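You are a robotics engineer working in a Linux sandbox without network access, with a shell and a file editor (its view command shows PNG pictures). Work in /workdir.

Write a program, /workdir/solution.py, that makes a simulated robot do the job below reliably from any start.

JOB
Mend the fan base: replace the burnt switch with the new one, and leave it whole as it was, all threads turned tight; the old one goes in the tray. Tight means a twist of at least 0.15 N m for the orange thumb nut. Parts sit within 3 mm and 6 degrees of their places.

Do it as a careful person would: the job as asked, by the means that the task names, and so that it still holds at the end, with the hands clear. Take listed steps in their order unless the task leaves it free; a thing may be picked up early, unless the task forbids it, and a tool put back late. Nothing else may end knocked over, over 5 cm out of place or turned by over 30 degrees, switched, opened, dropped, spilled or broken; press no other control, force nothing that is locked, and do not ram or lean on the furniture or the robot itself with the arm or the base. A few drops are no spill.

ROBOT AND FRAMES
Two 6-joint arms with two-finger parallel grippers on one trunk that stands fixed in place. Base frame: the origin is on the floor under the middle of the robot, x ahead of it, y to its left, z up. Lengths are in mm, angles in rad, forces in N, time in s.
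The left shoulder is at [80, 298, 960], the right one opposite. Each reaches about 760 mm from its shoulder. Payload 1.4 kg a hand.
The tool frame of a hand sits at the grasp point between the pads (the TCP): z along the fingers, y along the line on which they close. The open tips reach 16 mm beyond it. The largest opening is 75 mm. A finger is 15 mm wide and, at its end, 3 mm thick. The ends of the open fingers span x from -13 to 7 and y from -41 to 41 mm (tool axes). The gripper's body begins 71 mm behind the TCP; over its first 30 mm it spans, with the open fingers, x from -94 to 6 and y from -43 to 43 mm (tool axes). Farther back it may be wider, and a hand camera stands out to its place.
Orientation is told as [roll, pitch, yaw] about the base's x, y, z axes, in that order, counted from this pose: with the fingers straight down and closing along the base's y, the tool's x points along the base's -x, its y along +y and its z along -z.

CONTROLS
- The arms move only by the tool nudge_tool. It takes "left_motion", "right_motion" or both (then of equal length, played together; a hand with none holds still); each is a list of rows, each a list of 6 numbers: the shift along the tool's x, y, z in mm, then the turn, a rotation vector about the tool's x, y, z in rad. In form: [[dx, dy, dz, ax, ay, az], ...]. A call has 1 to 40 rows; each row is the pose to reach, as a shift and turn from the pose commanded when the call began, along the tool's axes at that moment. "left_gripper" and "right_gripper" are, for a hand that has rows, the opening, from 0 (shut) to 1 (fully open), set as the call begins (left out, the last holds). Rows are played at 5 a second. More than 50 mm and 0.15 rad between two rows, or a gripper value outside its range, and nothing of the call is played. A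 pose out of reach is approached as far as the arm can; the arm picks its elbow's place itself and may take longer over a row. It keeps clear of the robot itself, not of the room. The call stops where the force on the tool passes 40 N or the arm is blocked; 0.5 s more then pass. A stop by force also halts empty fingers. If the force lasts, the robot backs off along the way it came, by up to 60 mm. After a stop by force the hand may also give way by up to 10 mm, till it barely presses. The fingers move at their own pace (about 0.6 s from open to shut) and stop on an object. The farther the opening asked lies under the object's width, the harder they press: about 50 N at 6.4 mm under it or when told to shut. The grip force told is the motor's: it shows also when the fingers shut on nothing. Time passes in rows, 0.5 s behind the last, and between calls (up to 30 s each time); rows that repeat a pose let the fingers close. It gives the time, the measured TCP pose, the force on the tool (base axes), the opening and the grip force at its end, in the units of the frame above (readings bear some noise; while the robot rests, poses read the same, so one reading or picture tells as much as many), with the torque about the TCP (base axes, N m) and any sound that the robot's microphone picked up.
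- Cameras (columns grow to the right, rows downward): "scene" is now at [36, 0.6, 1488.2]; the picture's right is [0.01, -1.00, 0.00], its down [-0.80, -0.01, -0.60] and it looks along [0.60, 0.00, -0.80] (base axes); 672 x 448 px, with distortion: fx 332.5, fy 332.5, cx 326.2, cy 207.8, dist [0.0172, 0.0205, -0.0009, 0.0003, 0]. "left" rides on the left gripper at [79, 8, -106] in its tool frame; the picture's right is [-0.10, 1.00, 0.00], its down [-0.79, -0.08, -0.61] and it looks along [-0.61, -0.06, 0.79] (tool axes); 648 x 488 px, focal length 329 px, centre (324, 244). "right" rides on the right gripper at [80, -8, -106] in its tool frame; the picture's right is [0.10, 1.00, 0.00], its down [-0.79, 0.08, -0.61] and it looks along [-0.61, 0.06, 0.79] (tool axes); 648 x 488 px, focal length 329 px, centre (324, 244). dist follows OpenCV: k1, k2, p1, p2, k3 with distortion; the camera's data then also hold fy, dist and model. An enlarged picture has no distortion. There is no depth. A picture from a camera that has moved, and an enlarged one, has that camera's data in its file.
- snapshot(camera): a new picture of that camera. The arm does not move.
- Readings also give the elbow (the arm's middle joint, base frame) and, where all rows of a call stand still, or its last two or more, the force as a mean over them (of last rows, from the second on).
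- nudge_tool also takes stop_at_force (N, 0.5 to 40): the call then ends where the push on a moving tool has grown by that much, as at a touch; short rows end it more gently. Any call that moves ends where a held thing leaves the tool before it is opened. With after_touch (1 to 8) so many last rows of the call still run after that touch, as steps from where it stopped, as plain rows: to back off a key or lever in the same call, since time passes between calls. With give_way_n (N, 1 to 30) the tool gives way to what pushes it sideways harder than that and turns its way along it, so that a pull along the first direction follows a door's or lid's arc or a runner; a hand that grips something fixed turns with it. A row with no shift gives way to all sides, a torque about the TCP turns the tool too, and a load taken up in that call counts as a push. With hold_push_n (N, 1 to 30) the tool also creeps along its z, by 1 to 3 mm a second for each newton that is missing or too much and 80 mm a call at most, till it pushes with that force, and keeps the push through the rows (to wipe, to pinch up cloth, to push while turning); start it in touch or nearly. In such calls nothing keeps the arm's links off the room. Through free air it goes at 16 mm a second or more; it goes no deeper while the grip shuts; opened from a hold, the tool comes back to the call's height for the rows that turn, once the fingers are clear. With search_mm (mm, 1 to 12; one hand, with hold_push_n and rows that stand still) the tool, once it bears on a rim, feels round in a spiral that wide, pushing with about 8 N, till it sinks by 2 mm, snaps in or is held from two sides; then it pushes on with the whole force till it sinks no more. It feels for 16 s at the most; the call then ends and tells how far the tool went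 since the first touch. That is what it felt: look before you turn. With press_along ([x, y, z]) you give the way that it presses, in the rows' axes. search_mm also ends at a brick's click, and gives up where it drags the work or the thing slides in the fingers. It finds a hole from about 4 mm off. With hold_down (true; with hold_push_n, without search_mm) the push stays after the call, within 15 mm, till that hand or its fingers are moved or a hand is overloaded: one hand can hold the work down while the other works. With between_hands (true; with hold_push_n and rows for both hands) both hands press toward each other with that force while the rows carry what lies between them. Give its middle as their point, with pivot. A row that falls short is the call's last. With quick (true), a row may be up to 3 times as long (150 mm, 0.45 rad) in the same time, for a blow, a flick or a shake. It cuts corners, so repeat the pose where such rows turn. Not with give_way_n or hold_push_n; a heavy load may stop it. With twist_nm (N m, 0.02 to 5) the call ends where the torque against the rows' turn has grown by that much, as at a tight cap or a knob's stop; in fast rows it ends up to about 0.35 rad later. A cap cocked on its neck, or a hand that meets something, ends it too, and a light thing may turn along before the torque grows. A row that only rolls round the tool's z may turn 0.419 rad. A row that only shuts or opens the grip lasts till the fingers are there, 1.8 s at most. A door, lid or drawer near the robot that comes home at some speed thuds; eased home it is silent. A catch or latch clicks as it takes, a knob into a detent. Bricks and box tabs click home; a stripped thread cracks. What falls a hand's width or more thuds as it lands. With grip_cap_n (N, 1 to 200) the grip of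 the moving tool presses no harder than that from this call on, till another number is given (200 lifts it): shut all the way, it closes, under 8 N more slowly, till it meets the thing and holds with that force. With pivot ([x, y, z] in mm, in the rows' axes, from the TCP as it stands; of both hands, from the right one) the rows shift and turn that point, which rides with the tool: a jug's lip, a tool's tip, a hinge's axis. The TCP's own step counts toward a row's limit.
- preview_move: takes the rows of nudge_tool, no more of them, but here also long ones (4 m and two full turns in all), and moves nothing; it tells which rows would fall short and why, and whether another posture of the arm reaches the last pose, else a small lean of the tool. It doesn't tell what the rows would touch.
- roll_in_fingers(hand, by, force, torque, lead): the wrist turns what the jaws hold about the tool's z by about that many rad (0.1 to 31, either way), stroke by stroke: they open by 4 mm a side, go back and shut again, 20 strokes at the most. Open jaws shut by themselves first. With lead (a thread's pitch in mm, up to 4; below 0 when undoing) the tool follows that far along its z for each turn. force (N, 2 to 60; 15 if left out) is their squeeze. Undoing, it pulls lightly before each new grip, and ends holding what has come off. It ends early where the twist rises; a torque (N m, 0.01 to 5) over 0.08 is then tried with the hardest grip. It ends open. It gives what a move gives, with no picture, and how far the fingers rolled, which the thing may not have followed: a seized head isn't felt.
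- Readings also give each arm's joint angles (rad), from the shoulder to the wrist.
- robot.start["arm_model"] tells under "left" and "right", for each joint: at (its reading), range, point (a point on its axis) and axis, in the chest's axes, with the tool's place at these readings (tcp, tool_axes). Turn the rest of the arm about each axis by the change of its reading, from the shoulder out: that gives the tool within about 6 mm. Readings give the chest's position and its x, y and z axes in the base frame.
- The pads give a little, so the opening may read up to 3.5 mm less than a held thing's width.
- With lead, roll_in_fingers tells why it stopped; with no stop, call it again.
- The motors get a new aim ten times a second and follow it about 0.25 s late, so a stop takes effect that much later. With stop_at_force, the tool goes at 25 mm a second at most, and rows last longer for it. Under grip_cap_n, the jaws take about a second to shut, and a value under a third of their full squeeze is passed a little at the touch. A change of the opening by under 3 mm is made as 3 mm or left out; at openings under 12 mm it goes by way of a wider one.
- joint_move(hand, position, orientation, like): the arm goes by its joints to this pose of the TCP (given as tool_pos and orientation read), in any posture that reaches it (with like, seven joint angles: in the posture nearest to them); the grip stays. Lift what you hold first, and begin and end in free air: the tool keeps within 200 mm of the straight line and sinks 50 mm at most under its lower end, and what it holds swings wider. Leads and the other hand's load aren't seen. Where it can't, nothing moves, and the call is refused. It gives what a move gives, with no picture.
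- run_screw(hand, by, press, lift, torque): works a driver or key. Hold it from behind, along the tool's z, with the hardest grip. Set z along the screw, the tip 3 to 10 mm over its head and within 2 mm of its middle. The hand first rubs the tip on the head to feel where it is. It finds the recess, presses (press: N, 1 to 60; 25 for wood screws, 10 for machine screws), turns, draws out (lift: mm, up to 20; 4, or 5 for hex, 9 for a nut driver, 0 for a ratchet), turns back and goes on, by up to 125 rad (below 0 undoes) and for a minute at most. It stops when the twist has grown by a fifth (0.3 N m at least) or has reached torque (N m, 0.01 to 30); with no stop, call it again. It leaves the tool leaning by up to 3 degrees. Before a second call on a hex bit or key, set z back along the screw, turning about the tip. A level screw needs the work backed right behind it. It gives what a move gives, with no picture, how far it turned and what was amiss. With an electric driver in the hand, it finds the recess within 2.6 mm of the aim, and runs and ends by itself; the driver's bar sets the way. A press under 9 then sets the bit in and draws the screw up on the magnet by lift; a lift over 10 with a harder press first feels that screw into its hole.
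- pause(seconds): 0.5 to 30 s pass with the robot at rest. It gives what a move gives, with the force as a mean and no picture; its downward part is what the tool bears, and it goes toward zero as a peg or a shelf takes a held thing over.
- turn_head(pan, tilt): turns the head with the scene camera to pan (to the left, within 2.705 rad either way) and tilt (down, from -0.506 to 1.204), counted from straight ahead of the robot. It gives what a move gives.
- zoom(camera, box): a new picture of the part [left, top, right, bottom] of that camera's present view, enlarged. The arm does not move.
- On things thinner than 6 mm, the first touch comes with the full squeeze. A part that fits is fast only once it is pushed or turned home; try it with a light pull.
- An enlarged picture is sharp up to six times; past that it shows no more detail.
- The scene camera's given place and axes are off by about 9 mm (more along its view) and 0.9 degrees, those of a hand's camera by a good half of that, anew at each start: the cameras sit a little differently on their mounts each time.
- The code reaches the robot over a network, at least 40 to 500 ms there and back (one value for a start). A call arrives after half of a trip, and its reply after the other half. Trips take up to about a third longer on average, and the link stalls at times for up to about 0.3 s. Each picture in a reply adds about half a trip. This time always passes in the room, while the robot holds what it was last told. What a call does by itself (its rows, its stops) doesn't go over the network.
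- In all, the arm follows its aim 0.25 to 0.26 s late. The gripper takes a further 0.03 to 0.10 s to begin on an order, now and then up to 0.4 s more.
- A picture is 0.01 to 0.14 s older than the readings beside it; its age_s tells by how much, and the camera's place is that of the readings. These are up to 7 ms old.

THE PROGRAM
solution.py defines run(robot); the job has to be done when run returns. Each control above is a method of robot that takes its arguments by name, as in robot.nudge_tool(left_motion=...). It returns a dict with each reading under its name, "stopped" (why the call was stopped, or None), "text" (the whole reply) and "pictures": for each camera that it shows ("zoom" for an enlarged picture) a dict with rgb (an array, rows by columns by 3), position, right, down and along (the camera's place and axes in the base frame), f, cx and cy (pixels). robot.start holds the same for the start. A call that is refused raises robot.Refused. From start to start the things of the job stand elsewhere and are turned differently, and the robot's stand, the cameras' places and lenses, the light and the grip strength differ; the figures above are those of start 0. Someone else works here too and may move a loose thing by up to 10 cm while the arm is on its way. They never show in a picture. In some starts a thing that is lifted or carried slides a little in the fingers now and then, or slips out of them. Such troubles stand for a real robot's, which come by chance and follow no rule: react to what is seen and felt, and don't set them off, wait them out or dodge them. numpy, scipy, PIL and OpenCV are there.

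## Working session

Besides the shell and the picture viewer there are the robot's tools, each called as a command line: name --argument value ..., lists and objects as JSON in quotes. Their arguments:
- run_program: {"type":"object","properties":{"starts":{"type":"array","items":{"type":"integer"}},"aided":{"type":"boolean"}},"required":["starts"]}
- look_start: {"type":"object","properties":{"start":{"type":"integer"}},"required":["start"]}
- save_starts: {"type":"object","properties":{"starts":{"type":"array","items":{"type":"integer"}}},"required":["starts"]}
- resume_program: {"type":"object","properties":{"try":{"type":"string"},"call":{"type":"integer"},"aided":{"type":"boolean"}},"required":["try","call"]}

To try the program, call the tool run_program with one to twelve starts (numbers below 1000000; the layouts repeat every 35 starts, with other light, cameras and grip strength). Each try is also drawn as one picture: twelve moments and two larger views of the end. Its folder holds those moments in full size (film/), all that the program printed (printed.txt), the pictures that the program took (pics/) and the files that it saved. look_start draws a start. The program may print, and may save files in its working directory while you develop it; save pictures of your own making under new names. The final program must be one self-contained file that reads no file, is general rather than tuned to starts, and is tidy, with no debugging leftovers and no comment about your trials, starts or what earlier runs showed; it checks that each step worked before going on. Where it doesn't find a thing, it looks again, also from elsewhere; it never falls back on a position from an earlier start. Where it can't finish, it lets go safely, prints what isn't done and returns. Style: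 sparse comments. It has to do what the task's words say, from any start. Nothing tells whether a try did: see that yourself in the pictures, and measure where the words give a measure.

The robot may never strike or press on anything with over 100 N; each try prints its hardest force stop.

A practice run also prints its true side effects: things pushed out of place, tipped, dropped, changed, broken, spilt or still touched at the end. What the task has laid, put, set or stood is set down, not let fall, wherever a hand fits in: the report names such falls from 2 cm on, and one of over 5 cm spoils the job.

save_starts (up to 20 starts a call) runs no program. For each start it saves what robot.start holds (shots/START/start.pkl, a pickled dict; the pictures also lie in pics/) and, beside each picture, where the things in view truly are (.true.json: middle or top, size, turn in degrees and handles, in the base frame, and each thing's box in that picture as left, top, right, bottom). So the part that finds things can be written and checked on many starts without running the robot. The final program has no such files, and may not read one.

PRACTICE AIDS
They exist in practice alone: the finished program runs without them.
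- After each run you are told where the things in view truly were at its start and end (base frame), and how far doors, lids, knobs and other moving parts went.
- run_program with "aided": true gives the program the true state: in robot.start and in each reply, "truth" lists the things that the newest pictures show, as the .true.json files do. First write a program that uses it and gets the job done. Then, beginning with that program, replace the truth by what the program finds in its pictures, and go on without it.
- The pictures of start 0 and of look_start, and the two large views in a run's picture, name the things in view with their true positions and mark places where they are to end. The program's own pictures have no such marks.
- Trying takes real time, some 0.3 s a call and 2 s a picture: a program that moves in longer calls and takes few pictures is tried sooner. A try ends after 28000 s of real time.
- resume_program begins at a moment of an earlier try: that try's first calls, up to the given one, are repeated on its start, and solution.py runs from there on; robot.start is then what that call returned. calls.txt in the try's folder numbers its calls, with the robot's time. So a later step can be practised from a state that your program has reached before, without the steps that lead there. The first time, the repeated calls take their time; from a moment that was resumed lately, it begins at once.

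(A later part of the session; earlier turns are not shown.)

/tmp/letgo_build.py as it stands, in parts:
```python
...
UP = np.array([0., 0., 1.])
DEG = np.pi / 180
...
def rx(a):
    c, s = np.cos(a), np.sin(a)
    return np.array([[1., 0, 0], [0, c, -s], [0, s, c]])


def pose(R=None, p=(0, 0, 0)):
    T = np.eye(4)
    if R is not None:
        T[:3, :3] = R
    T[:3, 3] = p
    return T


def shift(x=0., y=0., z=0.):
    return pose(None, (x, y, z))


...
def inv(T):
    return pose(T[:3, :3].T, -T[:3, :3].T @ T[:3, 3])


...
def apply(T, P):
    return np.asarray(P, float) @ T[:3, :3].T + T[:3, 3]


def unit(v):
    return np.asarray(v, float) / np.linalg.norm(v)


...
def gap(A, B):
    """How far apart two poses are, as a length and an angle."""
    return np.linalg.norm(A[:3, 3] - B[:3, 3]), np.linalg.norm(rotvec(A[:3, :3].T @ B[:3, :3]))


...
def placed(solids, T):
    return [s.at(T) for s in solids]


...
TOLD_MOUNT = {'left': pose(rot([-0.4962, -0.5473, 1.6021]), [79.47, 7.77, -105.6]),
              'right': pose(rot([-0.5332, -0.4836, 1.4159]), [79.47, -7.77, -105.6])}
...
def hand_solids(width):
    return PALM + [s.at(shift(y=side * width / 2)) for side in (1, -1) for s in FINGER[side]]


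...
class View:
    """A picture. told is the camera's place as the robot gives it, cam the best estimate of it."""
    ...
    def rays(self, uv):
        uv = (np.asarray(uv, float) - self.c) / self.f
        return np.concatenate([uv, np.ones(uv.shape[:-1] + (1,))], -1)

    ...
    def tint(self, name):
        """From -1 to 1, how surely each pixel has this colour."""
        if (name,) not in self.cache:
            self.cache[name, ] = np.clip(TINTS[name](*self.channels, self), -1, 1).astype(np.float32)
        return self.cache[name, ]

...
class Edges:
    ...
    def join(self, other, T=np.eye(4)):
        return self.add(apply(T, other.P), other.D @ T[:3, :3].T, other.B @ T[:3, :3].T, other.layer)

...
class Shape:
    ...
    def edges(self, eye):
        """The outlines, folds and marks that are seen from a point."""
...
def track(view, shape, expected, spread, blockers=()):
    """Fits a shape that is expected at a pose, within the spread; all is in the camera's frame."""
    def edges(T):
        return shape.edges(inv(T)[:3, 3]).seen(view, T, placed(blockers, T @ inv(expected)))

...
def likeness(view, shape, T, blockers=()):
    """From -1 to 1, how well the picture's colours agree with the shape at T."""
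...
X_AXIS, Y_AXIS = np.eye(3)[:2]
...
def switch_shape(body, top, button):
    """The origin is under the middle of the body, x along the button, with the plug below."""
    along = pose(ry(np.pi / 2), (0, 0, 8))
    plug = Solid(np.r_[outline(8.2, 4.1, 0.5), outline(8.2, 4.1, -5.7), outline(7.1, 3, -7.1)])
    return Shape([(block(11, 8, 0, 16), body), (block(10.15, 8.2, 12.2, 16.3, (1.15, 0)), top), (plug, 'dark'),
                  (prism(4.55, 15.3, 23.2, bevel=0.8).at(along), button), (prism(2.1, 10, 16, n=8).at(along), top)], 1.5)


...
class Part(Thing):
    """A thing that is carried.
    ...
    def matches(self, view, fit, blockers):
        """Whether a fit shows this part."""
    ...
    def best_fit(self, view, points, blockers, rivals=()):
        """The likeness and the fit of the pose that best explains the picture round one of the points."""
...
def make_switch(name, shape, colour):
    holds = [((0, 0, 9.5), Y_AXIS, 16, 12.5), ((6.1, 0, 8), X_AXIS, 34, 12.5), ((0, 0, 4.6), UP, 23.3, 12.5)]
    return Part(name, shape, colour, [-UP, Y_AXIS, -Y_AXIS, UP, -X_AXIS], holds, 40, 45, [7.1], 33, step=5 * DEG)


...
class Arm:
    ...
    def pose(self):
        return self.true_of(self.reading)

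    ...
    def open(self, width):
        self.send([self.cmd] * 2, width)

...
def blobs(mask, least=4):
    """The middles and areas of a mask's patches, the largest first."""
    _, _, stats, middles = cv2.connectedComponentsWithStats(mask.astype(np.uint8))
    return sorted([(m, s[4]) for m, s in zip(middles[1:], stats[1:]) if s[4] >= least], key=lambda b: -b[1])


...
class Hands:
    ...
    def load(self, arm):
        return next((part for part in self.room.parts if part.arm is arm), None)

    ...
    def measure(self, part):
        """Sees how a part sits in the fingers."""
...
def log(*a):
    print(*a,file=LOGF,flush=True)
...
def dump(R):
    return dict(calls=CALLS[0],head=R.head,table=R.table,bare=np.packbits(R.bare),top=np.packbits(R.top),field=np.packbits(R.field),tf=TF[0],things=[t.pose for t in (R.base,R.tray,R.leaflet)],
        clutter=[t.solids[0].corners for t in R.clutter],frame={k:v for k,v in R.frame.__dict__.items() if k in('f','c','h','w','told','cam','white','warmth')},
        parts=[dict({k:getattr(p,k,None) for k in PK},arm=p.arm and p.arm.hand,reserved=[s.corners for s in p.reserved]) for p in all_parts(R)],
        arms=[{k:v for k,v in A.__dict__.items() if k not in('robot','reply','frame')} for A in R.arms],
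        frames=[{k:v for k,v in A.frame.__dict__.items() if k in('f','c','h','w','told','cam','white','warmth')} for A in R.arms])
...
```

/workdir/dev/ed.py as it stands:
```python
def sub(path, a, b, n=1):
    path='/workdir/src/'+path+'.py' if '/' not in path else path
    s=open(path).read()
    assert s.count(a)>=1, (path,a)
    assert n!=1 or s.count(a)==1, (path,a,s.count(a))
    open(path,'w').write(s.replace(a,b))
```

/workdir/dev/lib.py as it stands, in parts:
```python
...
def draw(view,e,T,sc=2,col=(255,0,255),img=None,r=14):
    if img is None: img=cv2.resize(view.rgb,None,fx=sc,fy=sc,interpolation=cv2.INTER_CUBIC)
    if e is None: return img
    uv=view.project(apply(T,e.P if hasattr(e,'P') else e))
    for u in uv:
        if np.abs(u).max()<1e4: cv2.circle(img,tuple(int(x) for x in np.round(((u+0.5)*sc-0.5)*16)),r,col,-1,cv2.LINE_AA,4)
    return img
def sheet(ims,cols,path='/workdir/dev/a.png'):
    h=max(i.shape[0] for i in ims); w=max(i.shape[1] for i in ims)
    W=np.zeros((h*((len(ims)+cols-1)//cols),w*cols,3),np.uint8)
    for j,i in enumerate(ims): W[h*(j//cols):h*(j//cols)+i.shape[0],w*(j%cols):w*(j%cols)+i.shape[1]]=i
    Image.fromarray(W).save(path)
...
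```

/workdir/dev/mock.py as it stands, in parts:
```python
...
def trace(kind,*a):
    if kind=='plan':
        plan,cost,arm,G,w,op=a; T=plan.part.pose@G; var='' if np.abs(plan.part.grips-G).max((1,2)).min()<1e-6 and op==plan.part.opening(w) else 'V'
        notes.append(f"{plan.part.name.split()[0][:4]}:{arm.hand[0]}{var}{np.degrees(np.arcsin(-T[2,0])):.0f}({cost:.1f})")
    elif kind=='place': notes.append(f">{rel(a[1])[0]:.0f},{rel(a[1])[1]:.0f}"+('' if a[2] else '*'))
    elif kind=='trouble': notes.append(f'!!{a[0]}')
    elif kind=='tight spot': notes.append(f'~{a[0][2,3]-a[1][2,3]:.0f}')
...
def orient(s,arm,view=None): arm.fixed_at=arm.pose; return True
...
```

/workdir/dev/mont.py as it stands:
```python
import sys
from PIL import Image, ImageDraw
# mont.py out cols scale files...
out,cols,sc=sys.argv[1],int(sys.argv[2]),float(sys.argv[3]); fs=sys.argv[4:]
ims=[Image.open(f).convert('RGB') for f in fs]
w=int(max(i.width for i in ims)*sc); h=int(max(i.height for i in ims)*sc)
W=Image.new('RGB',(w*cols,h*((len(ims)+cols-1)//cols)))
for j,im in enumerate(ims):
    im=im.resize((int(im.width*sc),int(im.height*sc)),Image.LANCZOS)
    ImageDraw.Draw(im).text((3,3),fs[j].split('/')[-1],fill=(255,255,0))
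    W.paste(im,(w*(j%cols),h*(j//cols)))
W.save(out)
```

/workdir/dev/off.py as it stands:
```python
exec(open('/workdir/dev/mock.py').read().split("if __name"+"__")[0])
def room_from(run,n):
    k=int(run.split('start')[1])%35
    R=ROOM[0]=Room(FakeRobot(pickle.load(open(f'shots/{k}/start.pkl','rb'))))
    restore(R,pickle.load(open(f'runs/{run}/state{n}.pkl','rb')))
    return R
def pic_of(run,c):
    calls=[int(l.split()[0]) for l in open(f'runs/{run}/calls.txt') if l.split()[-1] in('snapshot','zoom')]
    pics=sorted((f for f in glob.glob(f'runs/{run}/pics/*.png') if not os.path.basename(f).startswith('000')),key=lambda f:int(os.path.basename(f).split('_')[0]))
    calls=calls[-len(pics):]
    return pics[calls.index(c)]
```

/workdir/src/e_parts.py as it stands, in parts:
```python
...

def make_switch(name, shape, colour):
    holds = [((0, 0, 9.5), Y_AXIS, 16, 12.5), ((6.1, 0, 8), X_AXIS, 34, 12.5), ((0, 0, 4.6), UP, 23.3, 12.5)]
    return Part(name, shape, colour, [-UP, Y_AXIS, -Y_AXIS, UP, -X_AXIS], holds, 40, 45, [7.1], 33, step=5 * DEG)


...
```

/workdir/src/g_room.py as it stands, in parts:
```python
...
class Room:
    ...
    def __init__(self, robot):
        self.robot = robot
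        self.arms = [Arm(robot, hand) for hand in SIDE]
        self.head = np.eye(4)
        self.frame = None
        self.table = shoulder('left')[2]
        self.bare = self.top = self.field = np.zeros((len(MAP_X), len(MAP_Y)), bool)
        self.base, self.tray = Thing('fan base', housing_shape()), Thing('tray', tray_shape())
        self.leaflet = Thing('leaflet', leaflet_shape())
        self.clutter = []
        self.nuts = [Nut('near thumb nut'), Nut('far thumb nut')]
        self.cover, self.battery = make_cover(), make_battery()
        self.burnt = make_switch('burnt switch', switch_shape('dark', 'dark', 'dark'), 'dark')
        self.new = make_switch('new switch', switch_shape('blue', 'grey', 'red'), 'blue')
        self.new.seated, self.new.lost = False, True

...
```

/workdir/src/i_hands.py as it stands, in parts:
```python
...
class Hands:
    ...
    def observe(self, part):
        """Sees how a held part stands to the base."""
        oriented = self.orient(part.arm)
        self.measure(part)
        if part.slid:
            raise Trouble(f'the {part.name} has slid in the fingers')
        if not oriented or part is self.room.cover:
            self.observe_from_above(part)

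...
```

```bash
cd /workdir; ls runs/051_start213/pics | grep -c png; awk '{print $1,$2,$4}' runs/051_start213/calls.txt | grep -v nudge | awk '{printf "%s:%s ",$1,substr($3,1,1)}' | fold -w 200 | head -12
```

```text
446
3:s 4:t 5:s 6:z 7:s 8:t 9:s 10:z 13:s 15:s 16:z 19:s 21:s 28:s 30:s 77:z 79:s 80:z 94:s 95:z 97:s 104:s 106:s 208:z 210:s 211:z 228:s 229:z 231:s 236:s 249:z 251:s 252:z 264:s 265:z 267:s 272:s 288:z 
290:s 291:z 306:s 307:z 309:s 314:s 324:z 326:s 327:z 328:s 341:s 342:z 344:s 345:z 350:s 351:z 361:z 363:s 364:z 376:s 377:z 379:s 380:z 385:s 386:z 396:z 398:s 399:z 415:s 416:z 418:s 419:z 424:s 42
5:z 435:z 437:s 438:z 444:s 445:z 452:s 453:z 463:s 464:z 475:s 476:z 482:s 483:z 489:s 490:z 501:s 502:z 508:s 509:z 516:s 517:z 527:s 528:z 538:s 539:z 546:s 547:z 554:s 555:z 567:s 568:z 574:s 575:
z 581:s 582:z 593:z 595:s 596:z 601:s 602:z 610:s 611:z 617:s 618:z 627:s 628:z 638:s 639:z 646:s 647:z 673:s 674:z 676:s 681:s 692:z 694:s 695:z 702:s 703:z 709:s 710:z 716:s 717:z 747:s 748:z 750:s 
755:s 772:z 774:s 775:z 780:s 781:z 809:s 810:z 812:s 817:s 827:z 829:s 830:z 843:s 844:z 873:s 874:z 876:s 877:z 882:s 883:z 893:z 895:s 896:z 901:s 902:z 908:s 909:z 937:s 938:z 940:s 941:z 948:s 94
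9:z 960:z 962:s 963:z 970:s 971:z 977:s 978:z 1007:s 1008:z 1010:s 1016:s 1028:z 1030:s 1031:z 1036:s 1037:z 1065:s 1066:z 1068:s 1069:z 1074:s 1075:z 1086:z 1088:s 1089:z 1094:s 1095:z 1124:s 1125:z 
1127:s 1133:s 1143:z 1145:s 1146:z 1153:s 1154:z 1183:s 1184:z 1186:s 1187:z 1192:s 1193:z 1203:z 1205:s 1206:z 1212:s 1213:z 1220:s 1221:z 1227:s 1228:z 1256:s 1257:z 1259:s 1260:z 1267:s 1268:z 1279
:z 1281:s 1282:z 1287:s 1288:z 1316:s 1317:z 1319:s 1324:s 1334:z 1336:s 1337:z 1348:s 1349:z 1355:s 1356:z 1386:s 1387:z 1389:s 1394:s 1407:z 1409:s 1410:z 1417:s 1418:z 1424:s 1425:z 1455:s 1456:z 1
458:s 1463:s 1473:z 1475:s 1476:z 1482:s 1483:z 1511:s 1512:z 1514:s 1519:s 1531:z 1533:s 1534:z 1539:s 1540:z 1569:s 1570:z 1572:s 1577:s 1587:z 1589:s 1590:z 1597:s 1598:z 1626:s 1627:z 1629:s 1630:
z 1635:s 1636:z 1647:z 1649:s 1650:z 1655:s 1656:z 1686:s 1687:z 1689:s 1694:s 1706:z 1708:s 1709:z 1716:s 1717:z 1724:s 1725:z 1732:s 1733:z 1763:s 1764:z 1766:s 1771:s 1789:z 1791:s 1792:z 1798:s 17
99:z 1829:s 1830:z 1832:s 1838:s 1849:z 1851:s 1852:z 1857:s 1858:z 1864:s 1865:z 1895:s 1896:z 1898:s 1904:s 1916:z 1918:s 1919:z 1924:s 1925:z 1932:s 1933:z 1940:s 1941:z 1969:s 1970:z 1972:s 1977:s
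 1989:z 1991:s 1992:z 1997:s 1998:z 2028:s 2029:z 2031:s 2032:z 2038:s 2039:z 2052:s 2054:s 2055:z 2057:s 2062:s 2072:z 2074:s 2075:z 2080:s 2081:z 2086:s 2087:z 2114:s 2115:z 2117:s 2118:z 2125:s 212
```

View /workdir/runs/051_start213/film.png

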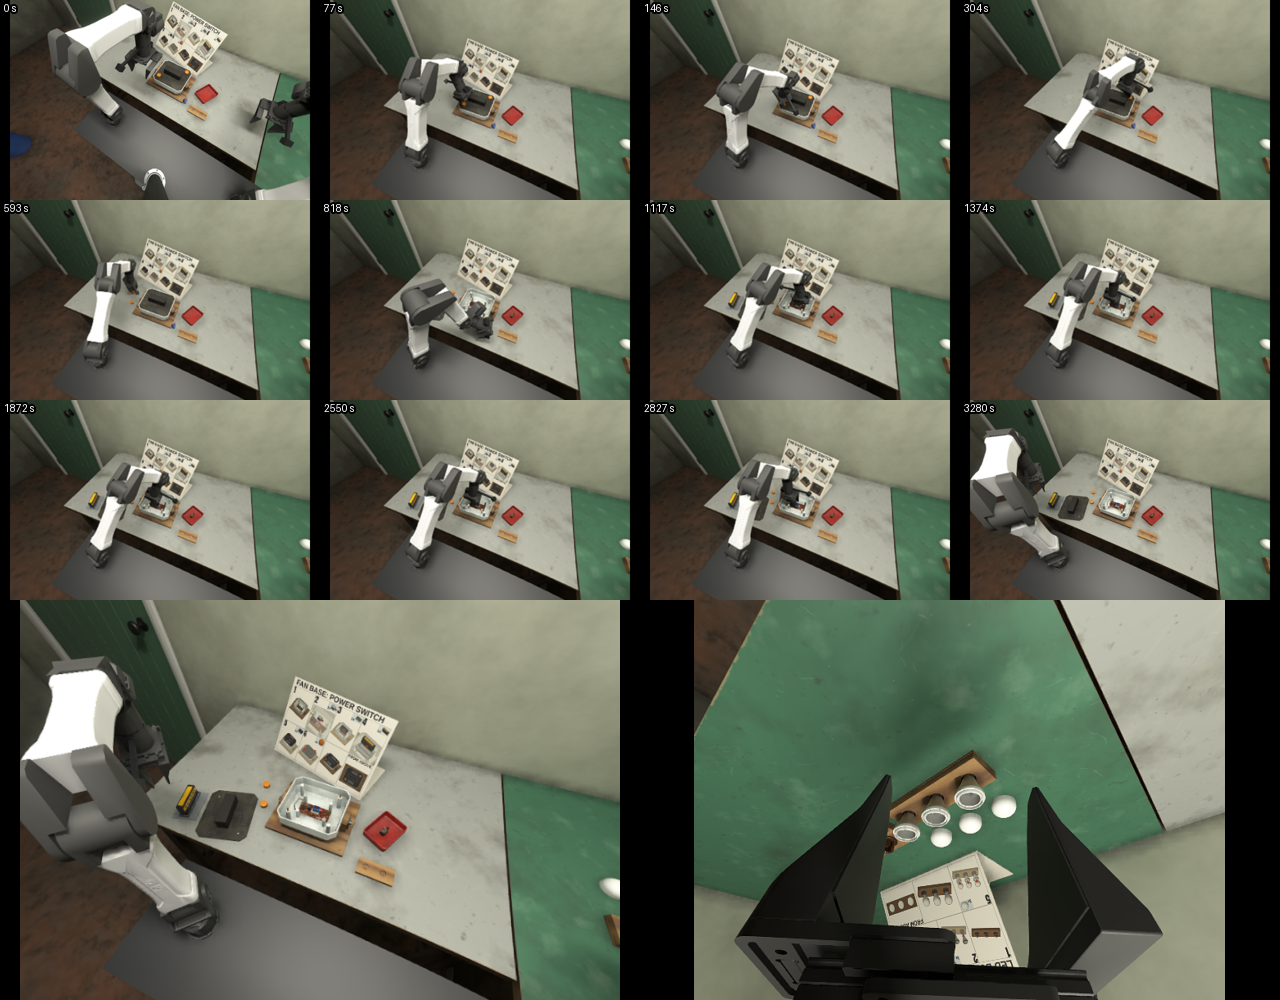

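```bash
cd /workdir && cat > /tmp/pp.py <<'P'
import sys,glob,os
run=sys.argv[1]
calls=[int(l.split()[0]) for l in open(f'runs/{run}/calls.txt') if l.split()[-1] in('snapshot','zoom')]
pics=sorted((f for f in glob.glob(f'runs/{run}/pics/*.png') if not os.path.basename(f).startswith('000')),key=lambda f:int(os.path.basename(f).split('_')[0]))
calls=calls[-len(pics):]
print(' '.join(pics[calls.index(int(c))] for c in sys.argv[2:]))
P
python dev/mont.py /tmp/m.png 4 0.62 $(python /tmp/pp.py 051_start213 647 674 676 681 692 695 703 710 717 748 750 755 772 775 781 810); sed -n '640,700p' runs/051_start213/calls.txt | awk '{printf "%s:%s:%s ",$1,$2,substr($4,1,1)}'
```

```text
640:1128.3:n 641:1129.4:n 642:1130.5:n 643:1131.5:n 644:1132.6:n 645:1133.6:n 646:1134.0:s 647:1134.7:z 648:1136.1:n 649:1137.1:n 650:1138.3:n 651:1139.4:n 652:1140.5:n 653:1141.7:n 654:1142.8:n 655:1143.9:n 656:1145.0:n 657:1146.0:n 658:1147.0:n 659:1148.1:n 660:1149.2:n 661:1150.3:n 662:1151.7:n 663:1152.8:n 664:1153.8:n 665:1154.8:n 666:1155.9:n 667:1157.0:n 668:1158.1:n 669:1159.2:n 670:1160.2:n 671:1161.7:n 672:1163.5:n 673:1164.0:s 674:1164.6:z 675:1174.0:n 676:1174.3:s 677:1175.9:n 678:1177.0:n 679:1178.1:n 680:1179.1:n 681:1179.6:s 682:1181.1:n 683:1182.2:n 684:1183.3:n 685:1184.3:n 686:1186.2:n 687:1187.2:n 688:1188.3:n 689:1189.4:n 690:1190.5:n 691:1192.3:n 692:1192.7:z 693:1195.2:n 694:1195.7:s 695:1196.5:z 696:1198.1:n 697:1199.2:n 698:1200.3:n 699:1201.4:n 700:1202.5:n 
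```

View /tmp/m.png

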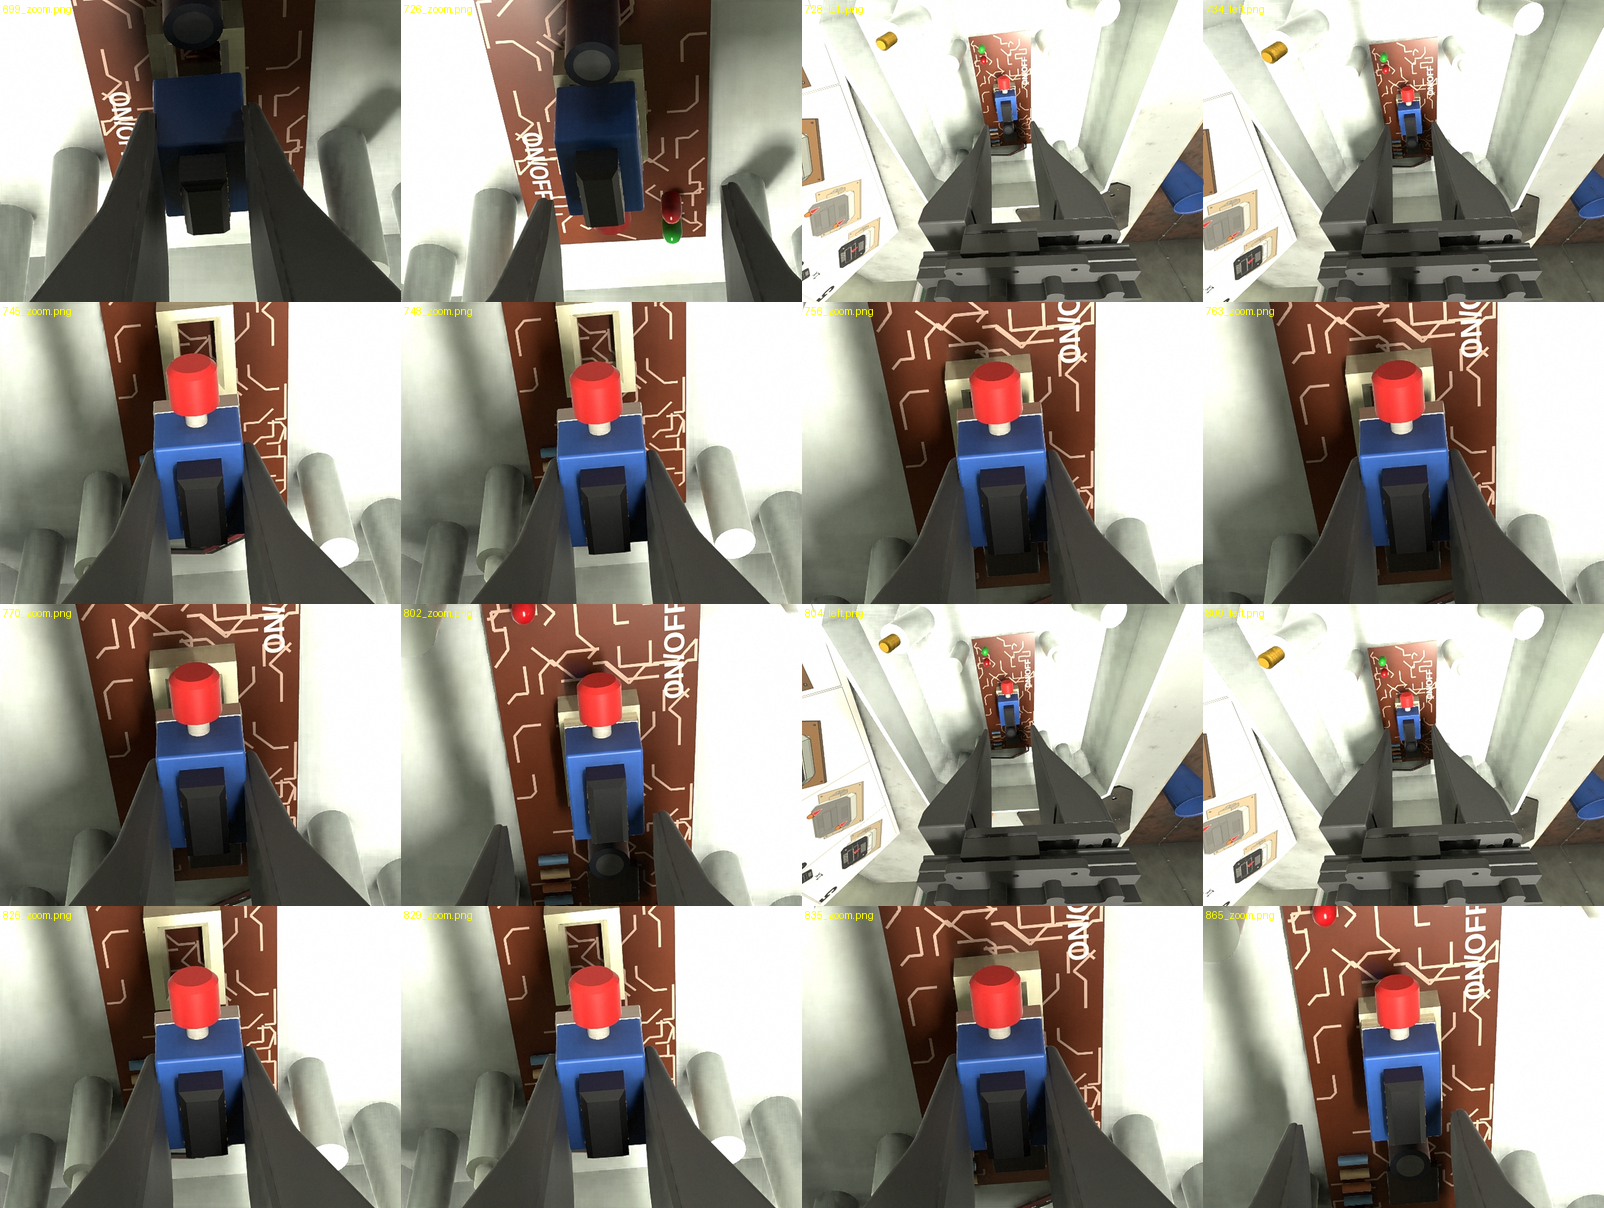

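```bash
cd /workdir && python dev/mont.py /tmp/m.png 4 0.62 $(python /tmp/pp.py 051_start213 10 16 327 342 345 351 361 364 377 380 386 396 399 416 419 435)
```

```text
(no output)
```

View /tmp/m.png

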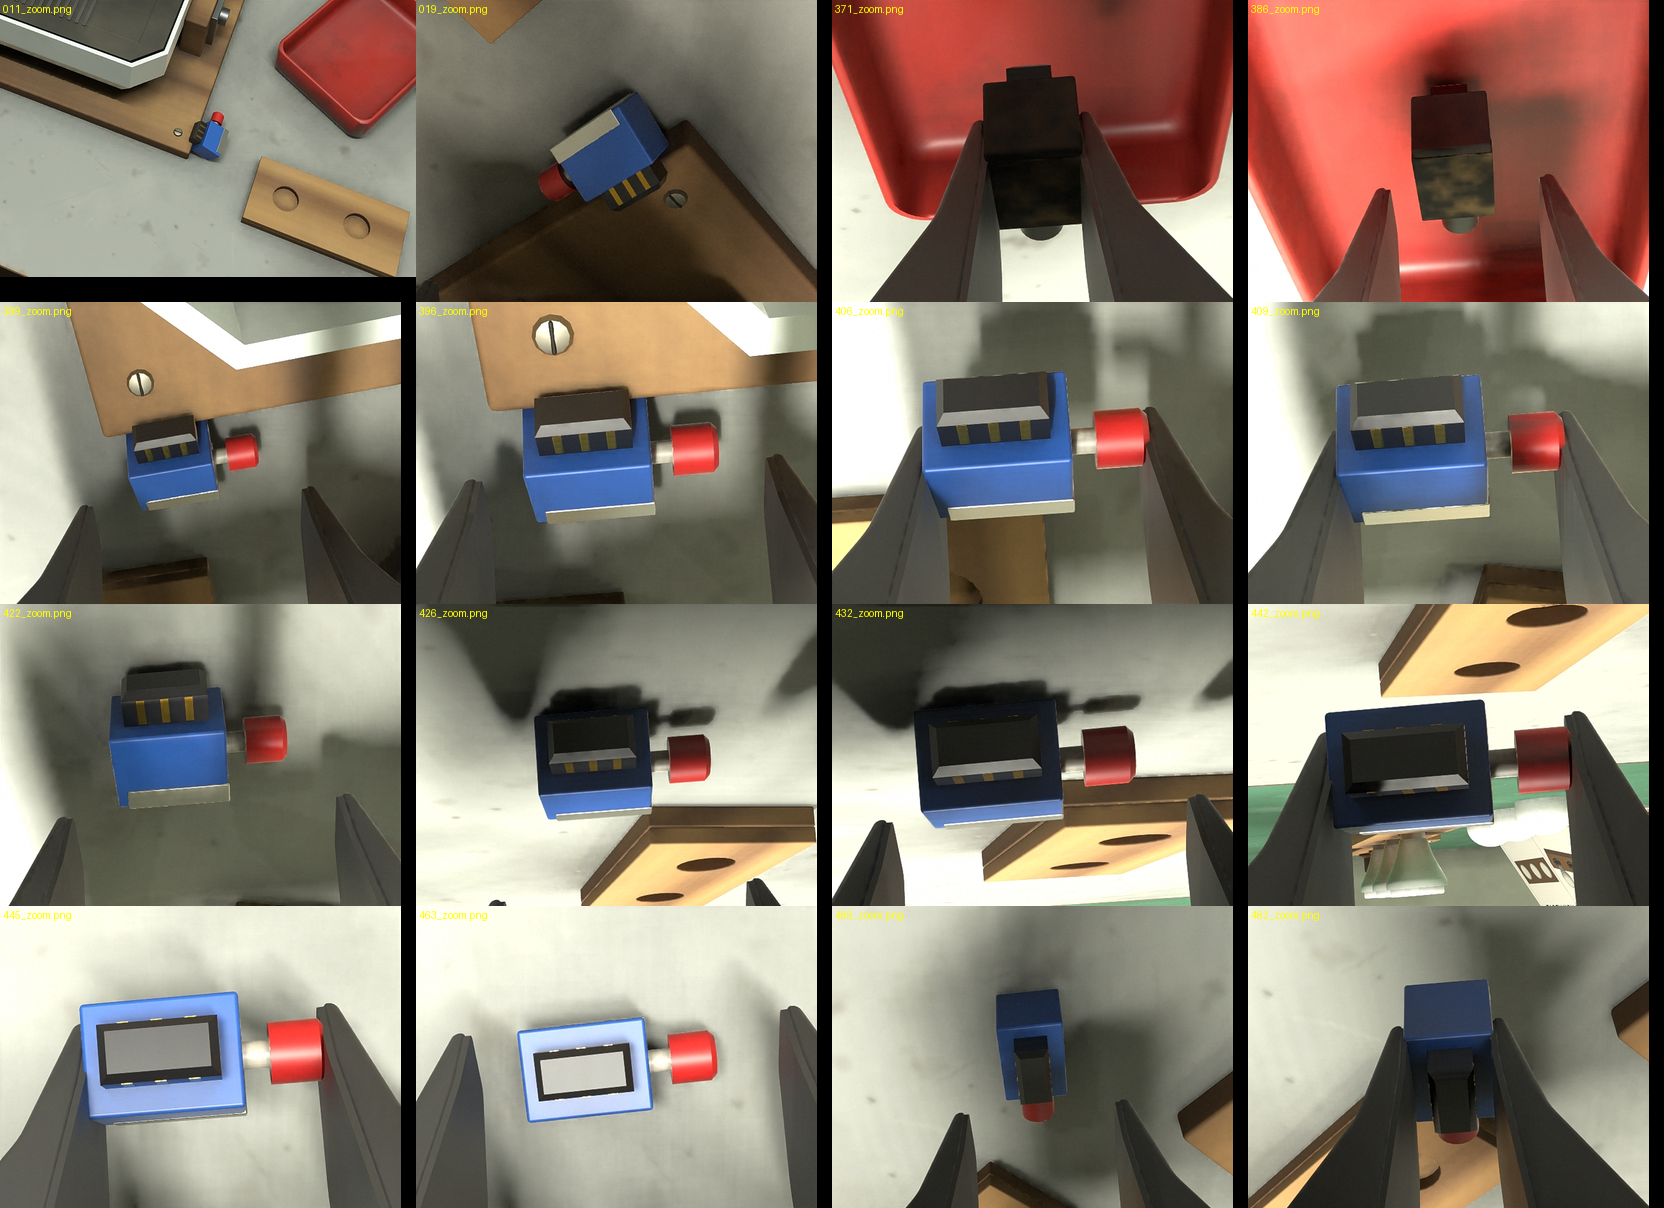

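```bash
cd /workdir && cat > dev/t34.py <<'P'
exec(open('/workdir/dev/off.py').read())
import re,random
new=make_switch('new switch', switch_shape('blue', 'grey', 'red'), 'blue')
ROLLS=[shift(z=8)@pose(rx(k*np.pi/2))@shift(z=-8) for k in range(4)]
def nums(s): return np.array([float(x) for x in re.findall(r'-?\d+\.?\d*(?:e-?\d+)?',s)])
def items(run):
    w=75; hand='left'; tcp=None; L=open(f'runs/{run}/log.txt').read().split('\n'); mounts={}
    for i,l in enumerate(L):
        m=re.match(r'\s*\d+ mount (\w+) \[(.*?)\]',l)
        if m: mounts[m[1]]=nums(m[2])
        m=re.match(r'\s*(\d+) \d+ ([lr]) n\d+ +(?:g\d+ )?\[(.*?)\].* w ([\d.]+)',l)
        if m: hand={'l':'left','r':'right'}[m[2]]; tcp=nums(m[3]); w=float(m[4])
        m=re.match(r'\s*(\d+) +measure new switch ([\d.]+)',l)
        if m: yield run,int(m[1]),hand,w,mounts.get(hand),None
        m=re.match(r'\s*(\d+) LOCATED new switch \[(.*?)\]',l)
        if m: yield run,int(m[1]),hand,w,mounts.get(hand),nums(m[2])-tcp
def solve(path,hand,w,mpos,depth_of):
    D=os.path.dirname(path); v=View(load(path),View(load(f'{D}/000_{hand}.png')))
    M=TOLD_MOUNT[hand].copy()
    if mpos is not None: M[:3,3]=mpos
    v.hand=placed(hand_solids(w),inv(M))
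    b=blobs(v.tint('blue')>0,200)
    b=sorted(b[:3],key=lambda x:np.linalg.norm(x[0]-[324,244])/np.sqrt(x[1]))
    if not b: return None
    ray=unit(v.cam[:3,:3]@v.rays(b[0][0])); tool=v.told@inv(TOLD_MOUNT[hand]); eye=apply(tool,M[:3,3])
    pts=[v.cam[:3,3]+ray*d for d in depth_of(tool,eye,ray)]
    like,fit=new.best_fit(v,pts,[])
    like,fit=new.best_fit(v,[apply(v.cam@fit.T,new.shape.middle)],[],[(like,fit)]) if fit.share<.5 else (like,fit)
    res=[]
    for Q in ROLLS:
        T=fit.T@Q; l0=likeness(v,new.shape,T)
        f=track(v,new.shape,T,np.diag(np.square([.7,.7,.7,.03,.03,.03])))
        res.append((l0,likeness(v,new.shape,f.T),f.share,f.T))
    return v,res
if __name__=='__main__':
    part=int(sys.argv[1]); out=[]
    jobs=[]
    if part==0:
        for c,hand,w,z in [(16,'right',75,752),(345,'left',48,752),(351,'left',48,752),(361,'left',34,0),(364,'left',34,0),(377,'left',48,748),(380,'left',48,748),(386,'left',48,748),(396,'left',34,0),(399,'left',34,0),(416,'left',48,748),(419,'left',30,748),(435,'left',16,0),(647,'left',16,0),(674,'left',30,790),(692,'left',16,0),(748,'left',30,790)]:
            f=(lambda t,e,r:[np.linalg.norm(apply(t,[1,0,12])-e)]) if z==0 else (lambda t,e,r,z=z:[(z+d-e[2])/r[2] for d in(-12,0,12)])
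            jobs.append((pic_of('051_start213',c),hand,w,None,f))
    all_=[x for r in sorted(os.listdir('runs')) if r[:3] in('047','048') for x in items(r)]
    random.Random(1).shuffle(all_)
    for run,c,hand,w,mp,d in all_[part::2][:70 if part==0 else 100]:
        try: p=pic_of(run,c)
        except ValueError: continue
        jobs.append((p,hand,w,mp,(lambda t,e,r:[np.linalg.norm(apply(t,[1,0,12])-e)]) if d is None else (lambda t,e,r,d=d:[np.linalg.norm(t[:3,3]+d+[0,0,4]-e)])))
    for j in jobs:
        r=solve(*j)
        if r is None: continue
        out.append((j[0],j[1],j[2],j[3],r[1]))
        print(j[0][5:],' | '.join(f'{a:.2f} {b:.2f} {c:.2f}' for a,b,c,_ in r[1]),flush=True)
    pickle.dump(out,open(f'/tmp/rolls{part}.pkl','wb'))
P
(OMP_NUM_THREADS=1 timeout 540 python dev/t34.py 0 > /tmp/r0.txt 2>&1 & OMP_NUM_THREADS=1 timeout 540 python dev/t34.py 1 > /tmp/r1.txt 2>&1; wait); head -24 /tmp/r0.txt; wc -l /tmp/r0.txt /tmp/r1.txt
```

```text
051_start213/pics/019_zoom.png 0.72 0.73 0.39 | 0.23 0.24 0.36 | 0.34 0.46 0.30 | 0.12 0.17 0.35
051_start213/pics/389_zoom.png 0.71 0.72 0.51 | 0.30 0.29 0.38 | 0.44 0.47 0.36 | -0.01 -0.02 0.41
051_start213/pics/396_zoom.png 0.77 0.77 0.73 | 0.34 0.33 0.64 | 0.40 0.40 0.61 | -0.07 -0.08 0.67
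051_start213/pics/406_zoom.png 0.73 0.73 0.40 | 0.05 0.04 0.43 | 0.14 0.14 0.31 | 0.08 0.07 0.31
051_start213/pics/409_zoom.png 0.60 0.60 0.52 | 0.30 0.29 0.34 | 0.17 0.40 0.33 | -0.02 -0.05 0.30
051_start213/pics/422_zoom.png 0.82 0.82 0.81 | 0.39 0.39 0.65 | 0.33 0.33 0.47 | -0.04 -0.03 0.67
051_start213/pics/426_zoom.png 0.75 0.76 0.44 | -0.45 -0.45 0.30 | -0.37 -0.41 0.35 | -0.26 -0.29 0.33
051_start213/pics/432_zoom.png 0.85 0.86 0.40 | -0.34 -0.34 0.21 | -0.32 -0.31 0.32 | -0.27 -0.27 0.24
051_start213/pics/442_zoom.png 0.83 0.83 0.32 | -0.28 -0.27 0.30 | -0.21 -0.20 0.26 | -0.22 -0.18 0.27
051_start213/pics/445_zoom.png 0.57 0.57 0.81 | 0.03 0.04 0.58 | 0.27 0.27 0.56 | 0.04 0.04 0.60
051_start213/pics/463_zoom.png 0.66 0.66 0.79 | -0.06 -0.06 0.68 | 0.11 0.11 0.77 | -0.06 -0.06 0.62
051_start213/pics/466_zoom.png 0.80 0.80 0.98 | 0.27 0.27 0.68 | 0.42 0.42 0.69 | 0.34 0.34 0.61
051_start213/pics/482_zoom.png 0.58 0.58 0.44 | 0.26 0.18 0.38 | 0.70 0.70 0.47 | 0.38 0.38 0.37
051_start213/pics/699_zoom.png 0.71 0.71 0.19 | 0.01 0.07 0.23 | -0.19 -0.20 0.15 | -0.24 -0.20 0.18
051_start213/pics/726_zoom.png 0.79 0.79 0.72 | 0.16 0.17 0.61 | 0.51 0.52 0.48 | 0.37 0.37 0.45
051_start213/pics/745_zoom.png 0.79 0.79 0.72 | 0.24 0.24 0.48 | 0.26 0.26 0.51 | 0.32 0.32 0.60
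051_start213/pics/802_zoom.png 0.77 0.78 0.78 | 0.21 0.20 0.64 | 0.20 0.19 0.63 | 0.23 0.24 0.64
048_start169/pics/457_zoom.png 0.87 0.87 0.68 | 0.03 0.03 0.51 | 0.09 0.09 0.46 | 0.01 0.02 0.42
048_start167/pics/324_zoom.png 0.79 0.79 0.82 | -0.05 -0.06 0.45 | 0.22 0.22 0.39 | 0.12 0.12 0.41
048_start182/pics/514_zoom.png 0.88 0.88 0.74 | 0.28 0.29 0.61 | 0.30 0.30 0.52 | 0.19 0.19 0.50
047_start149/pics/375_zoom.png 0.82 0.82 0.80 | 0.08 0.09 0.50 | 0.24 0.23 0.40 | 0.06 0.07 0.45
047_start152/pics/482_zoom.png 0.83 0.83 0.89 | 0.06 0.05 0.55 | 0.18 0.18 0.62 | 0.09 0.10 0.62
048_start162/pics/503_zoom.png 0.82 0.82 0.86 | 0.14 0.14 0.63 | 0.26 0.27 0.50 | 0.16 0.16 0.66
048_start182/pics/551_zoom.png 0.78 0.79 0.52 | 0.24 0.24 0.37 | 0.53 0.53 0.34 | 0.20 0.20 0.37
   87 /tmp/r0.txt
   99 /tmp/r1.txt
  186 total
```

```bash
cd /workdir && cat > /tmp/an.py <<'P'
exec(open('/workdir/dev/t34.py').read().split("if __name__=='__main__':\n    part")[0])
out=pickle.load(open('/tmp/rolls0.pkl','rb'))+pickle.load(open('/tmp/rolls1.pkl','rb'))
m=np.array([sorted([r[0] for r in o[4]])[::-1] for o in out]); d=m[:,0]-m[:,1]
print(len(out),'margin percentiles',np.percentile(d,[0,1,2,5,10,25,50]).round(2),'best like',np.percentile(m[:,0],[0,2,5,50]).round(2))
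ims=[]
for k in np.argsort(d)[:9]:
    p,hand,w,mp,res=out[k]; v=View(load(p)); j=int(np.argmax([r[0] for r in res]))
    print(p[5:],' | '.join(f'{a:.2f} {c:.2f}' for a,b,c,_ in res))
    T=res[j][3]; ims.append(cv2.resize(draw(v,new.shape.edges(inv(T)[:3,3]),T,sc=1,r=24),None,fx=.75,fy=.75,interpolation=cv2.INTER_AREA))
sheet(ims,3)
P
python /tmp/an.py
```

```text
186 margin percentiles [0.02 0.18 0.2  0.26 0.3  0.46 0.61] best like [0.57 0.65 0.71 0.82]
047_start150/pics/572_zoom.png 0.62 0.59 | 0.60 0.53 | 0.58 0.55 | 0.51 0.49
051_start213/pics/482_zoom.png 0.58 0.44 | 0.26 0.38 | 0.70 0.47 | 0.38 0.37
047_start150/pics/566_zoom.png 0.79 0.78 | 0.60 0.58 | 0.56 0.48 | 0.42 0.60
048_start163/pics/378_zoom.png 0.71 0.59 | 0.51 0.29 | 0.23 0.24 | -0.12 0.43
048_start180/pics/384_zoom.png 0.68 0.70 | 0.48 0.40 | 0.31 0.37 | 0.04 0.54
048_start180/pics/390_zoom.png 0.63 0.64 | 0.42 0.37 | 0.32 0.33 | 0.01 0.46
048_start160/pics/513_zoom.png 0.84 0.69 | 0.32 0.46 | 0.59 0.46 | 0.29 0.41
048_start182/pics/551_zoom.png 0.78 0.52 | 0.24 0.37 | 0.53 0.34 | 0.20 0.37
048_start182/pics/543_zoom.png 0.78 0.53 | 0.24 0.41 | 0.53 0.33 | 0.21 0.34
```

View /workdir/dev/a.png

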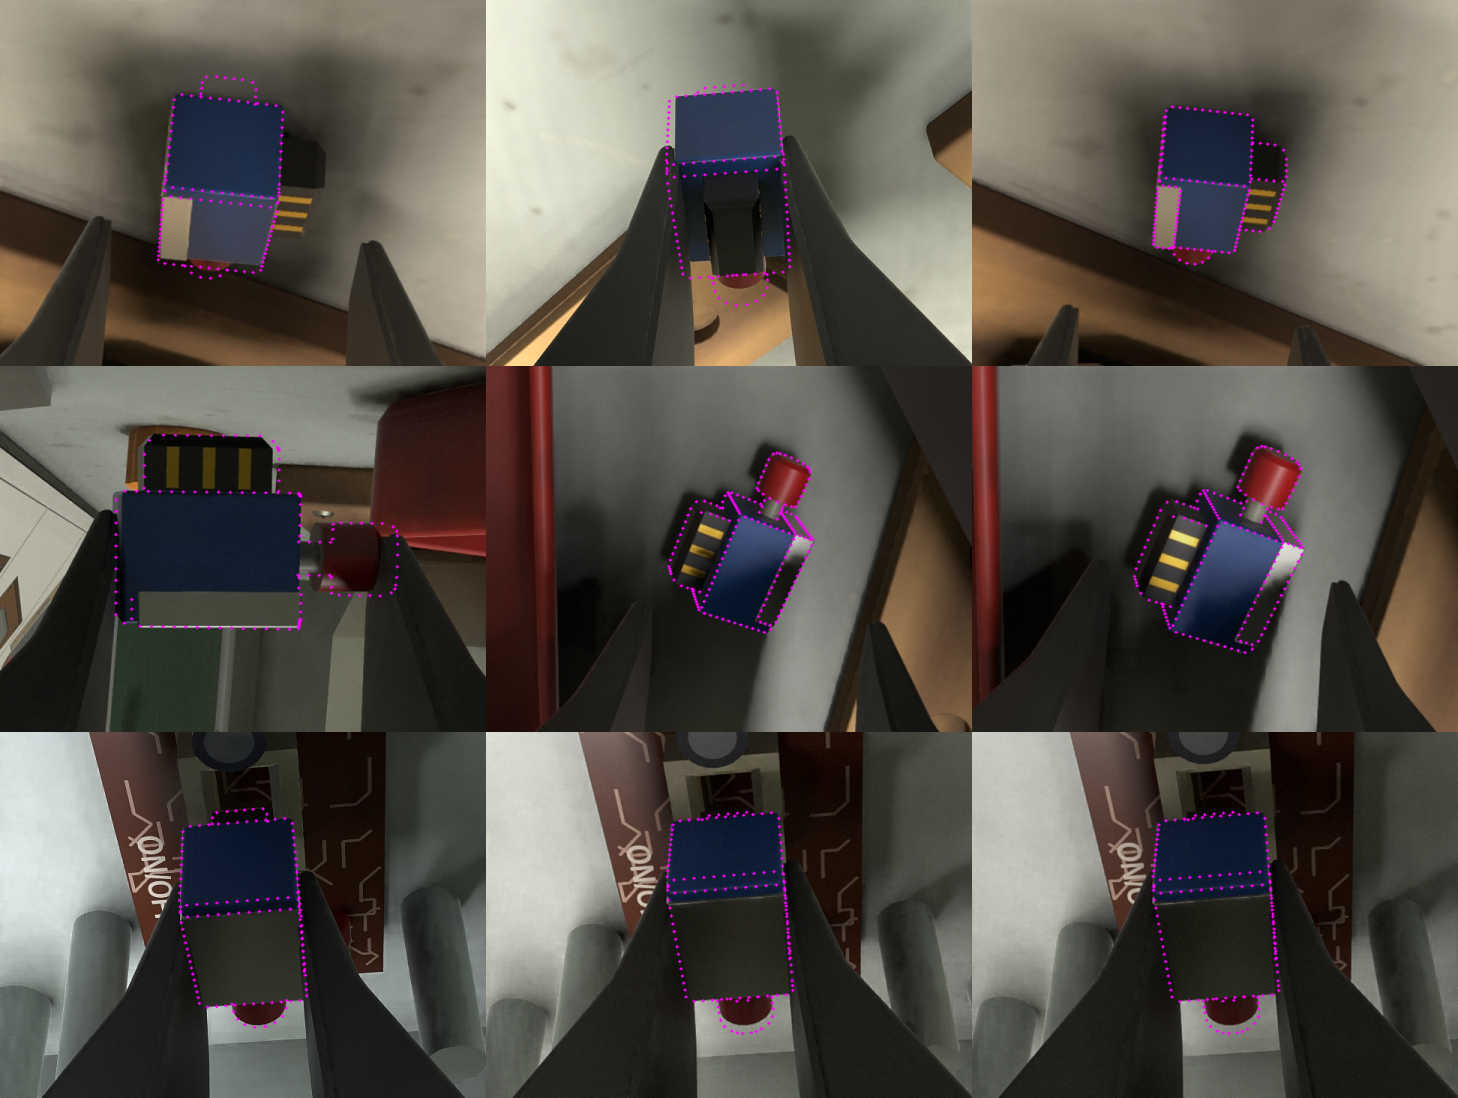

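```bash
cd /workdir && python - <<'P'
exec(open('/workdir/dev/ed.py').read())
sub('e_parts','''def make_switch(name, shape, colour):
    holds = [((0, 0, 9.5), Y_AXIS, 16, 12.5), ((6.1, 0, 8), X_AXIS, 34, 12.5), ((0, 0, 4.6), UP, 23.3, 12.5)]
    return Part(name, shape, colour, [-UP, Y_AXIS, -Y_AXIS, UP, -X_AXIS], holds, 40, 45, [7.1], 33, step=5 * DEG)
''','''class Switch(Part):
    def __init__(self, name, body, top, button):
        holds = [((0, 0, 9.5), Y_AXIS, 16, 12.5), ((6.1, 0, 8), X_AXIS, 34, 12.5), ((0, 0, 4.6), UP, 23.3, 12.5)]
        downs = [-UP, Y_AXIS, -Y_AXIS, UP, -X_AXIS]
        super().__init__(name, switch_shape(body, top, button), body, downs, holds, 40, 45, [7.1], 33, step=5 * DEG)

    def right_way(self, view, T, blockers):
        """Its pose in the camera's frame, rolled if the colours call for it: the body's outline is alike from four sides."""
        rolls = [T @ shift(z=8) @ pose(rx(k * np.pi / 2)) @ shift(z=-8) for k in range(1 if self.colour == 'dark' else 4)]
        trace('rolls', [round(float(likeness(view, self.shape, W, blockers)), 2) for W in rolls])  # DEV
        return rolls[np.argmax([likeness(view, self.shape, W, blockers) - 0.2 * (k > 0) for k, W in enumerate(rolls)])]
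''')
sub('g_room','''        self.burnt = make_switch('burnt switch', switch_shape('dark', 'dark', 'dark'), 'dark')
        self.new = make_switch('new switch', switch_shape('blue', 'grey', 'red'), 'blue')
''','''        self.burnt, self.new = Switch('burnt switch', 'dark', 'dark', 'dark'), Switch('new switch', 'blue', 'grey', 'red')
''')
sub('i_hands','''        oriented = self.orient(part.arm)
        self.measure(part)
        if part.slid:
''','''        oriented, before = self.orient(part.arm), part.in_hand
        self.measure(part)
        if part.slid or gap(before, part.in_hand)[1] > 60 * DEG:
''')
P
sed -i "s/^new=make_switch.*/new=Switch('new switch','blue','grey','red')/" dev/t34.py
cat > /tmp/an2.py <<'P'
exec(open('/workdir/dev/t34.py').read().split("if __name__=='__main__':\n    part")[0])
out=pickle.load(open('/tmp/rolls0.pkl','rb'))[:17]
for p,hand,w,mp,res in out:
    D=os.path.dirname(p); v=View(load(p),View(load(f'{D}/000_{hand}.png'))); v.hand=placed(hand_solids(w),inv(TOLD_MOUNT[hand]))
    j=int(np.argmax([r[0] for r in res])); good=res[j][3]; bad=good@ROLLS[2]
    f=track(v,new.shape,bad,np.diag(np.square([3,3,3,.08,.08,.08])))
    T=new.right_way(v,f.T,[])
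    print(p[-12:],'flipped fit share',round(f.share,2),'like',round(float(likeness(v,new.shape,f.T)),2),'matches',new.matches(v,f,[]),'-> off by',round(np.degrees(gap(T,good)[1])))
P
python /tmp/an2.py; python dev/mock.py 3 2>&1 | cut -c1-400
```

```text
019_zoom.png flipped fit share 0.57 like 0.44 matches True -> off by 8
389_zoom.png flipped fit share 0.5 like 0.51 matches True -> off by 175
396_zoom.png flipped fit share 0.51 like 0.55 matches True -> off by 177
406_zoom.png flipped fit share 0.34 like 0.14 matches False -> off by 1
409_zoom.png flipped fit share 0.4 like 0.52 matches True -> off by 172
422_zoom.png flipped fit share 0.49 like 0.34 matches True -> off by 1
426_zoom.png flipped fit share 0.31 like -0.39 matches False -> off by 1
432_zoom.png flipped fit share 0.2 like -0.22 matches False -> off by 4
442_zoom.png flipped fit share 0.15 like -0.15 matches False -> off by 2
445_zoom.png flipped fit share 0.71 like 0.26 matches True -> off by 1
463_zoom.png flipped fit share 0.8 like 0.13 matches True -> off by 3
466_zoom.png flipped fit share 0.72 like 0.42 matches True -> off by 0
482_zoom.png flipped fit share 0.47 like 0.59 matches True -> off by 179
699_zoom.png flipped fit share 0.29 like -0.12 matches False -> off by 90
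726_zoom.png flipped fit share 0.52 like 0.41 matches True -> off by 3
745_zoom.png flipped fit share 0.51 like 0.26 matches True -> off by 1
802_zoom.png flipped fit share 0.67 like 0.18 matches True -> off by 2
3 [480. 200.] nea:l25/168 ~36 >-20,180 far:l10/168 ~34 >60,212 cove:l-0(1.7) >-84,308 batt:l30(3.7) >-116,-380 burn:l20(0.7) >22,-233 new:r37(9.6) >-26,-327* new:r50(5.4) >-151,-145* new:l5(0.2) >0,-4 batt:l30(1.0) >0,0 cove:l0(0.0) near:l-5(0.1) >-56,68 far:l15(0.1) >56,-68 34s
```

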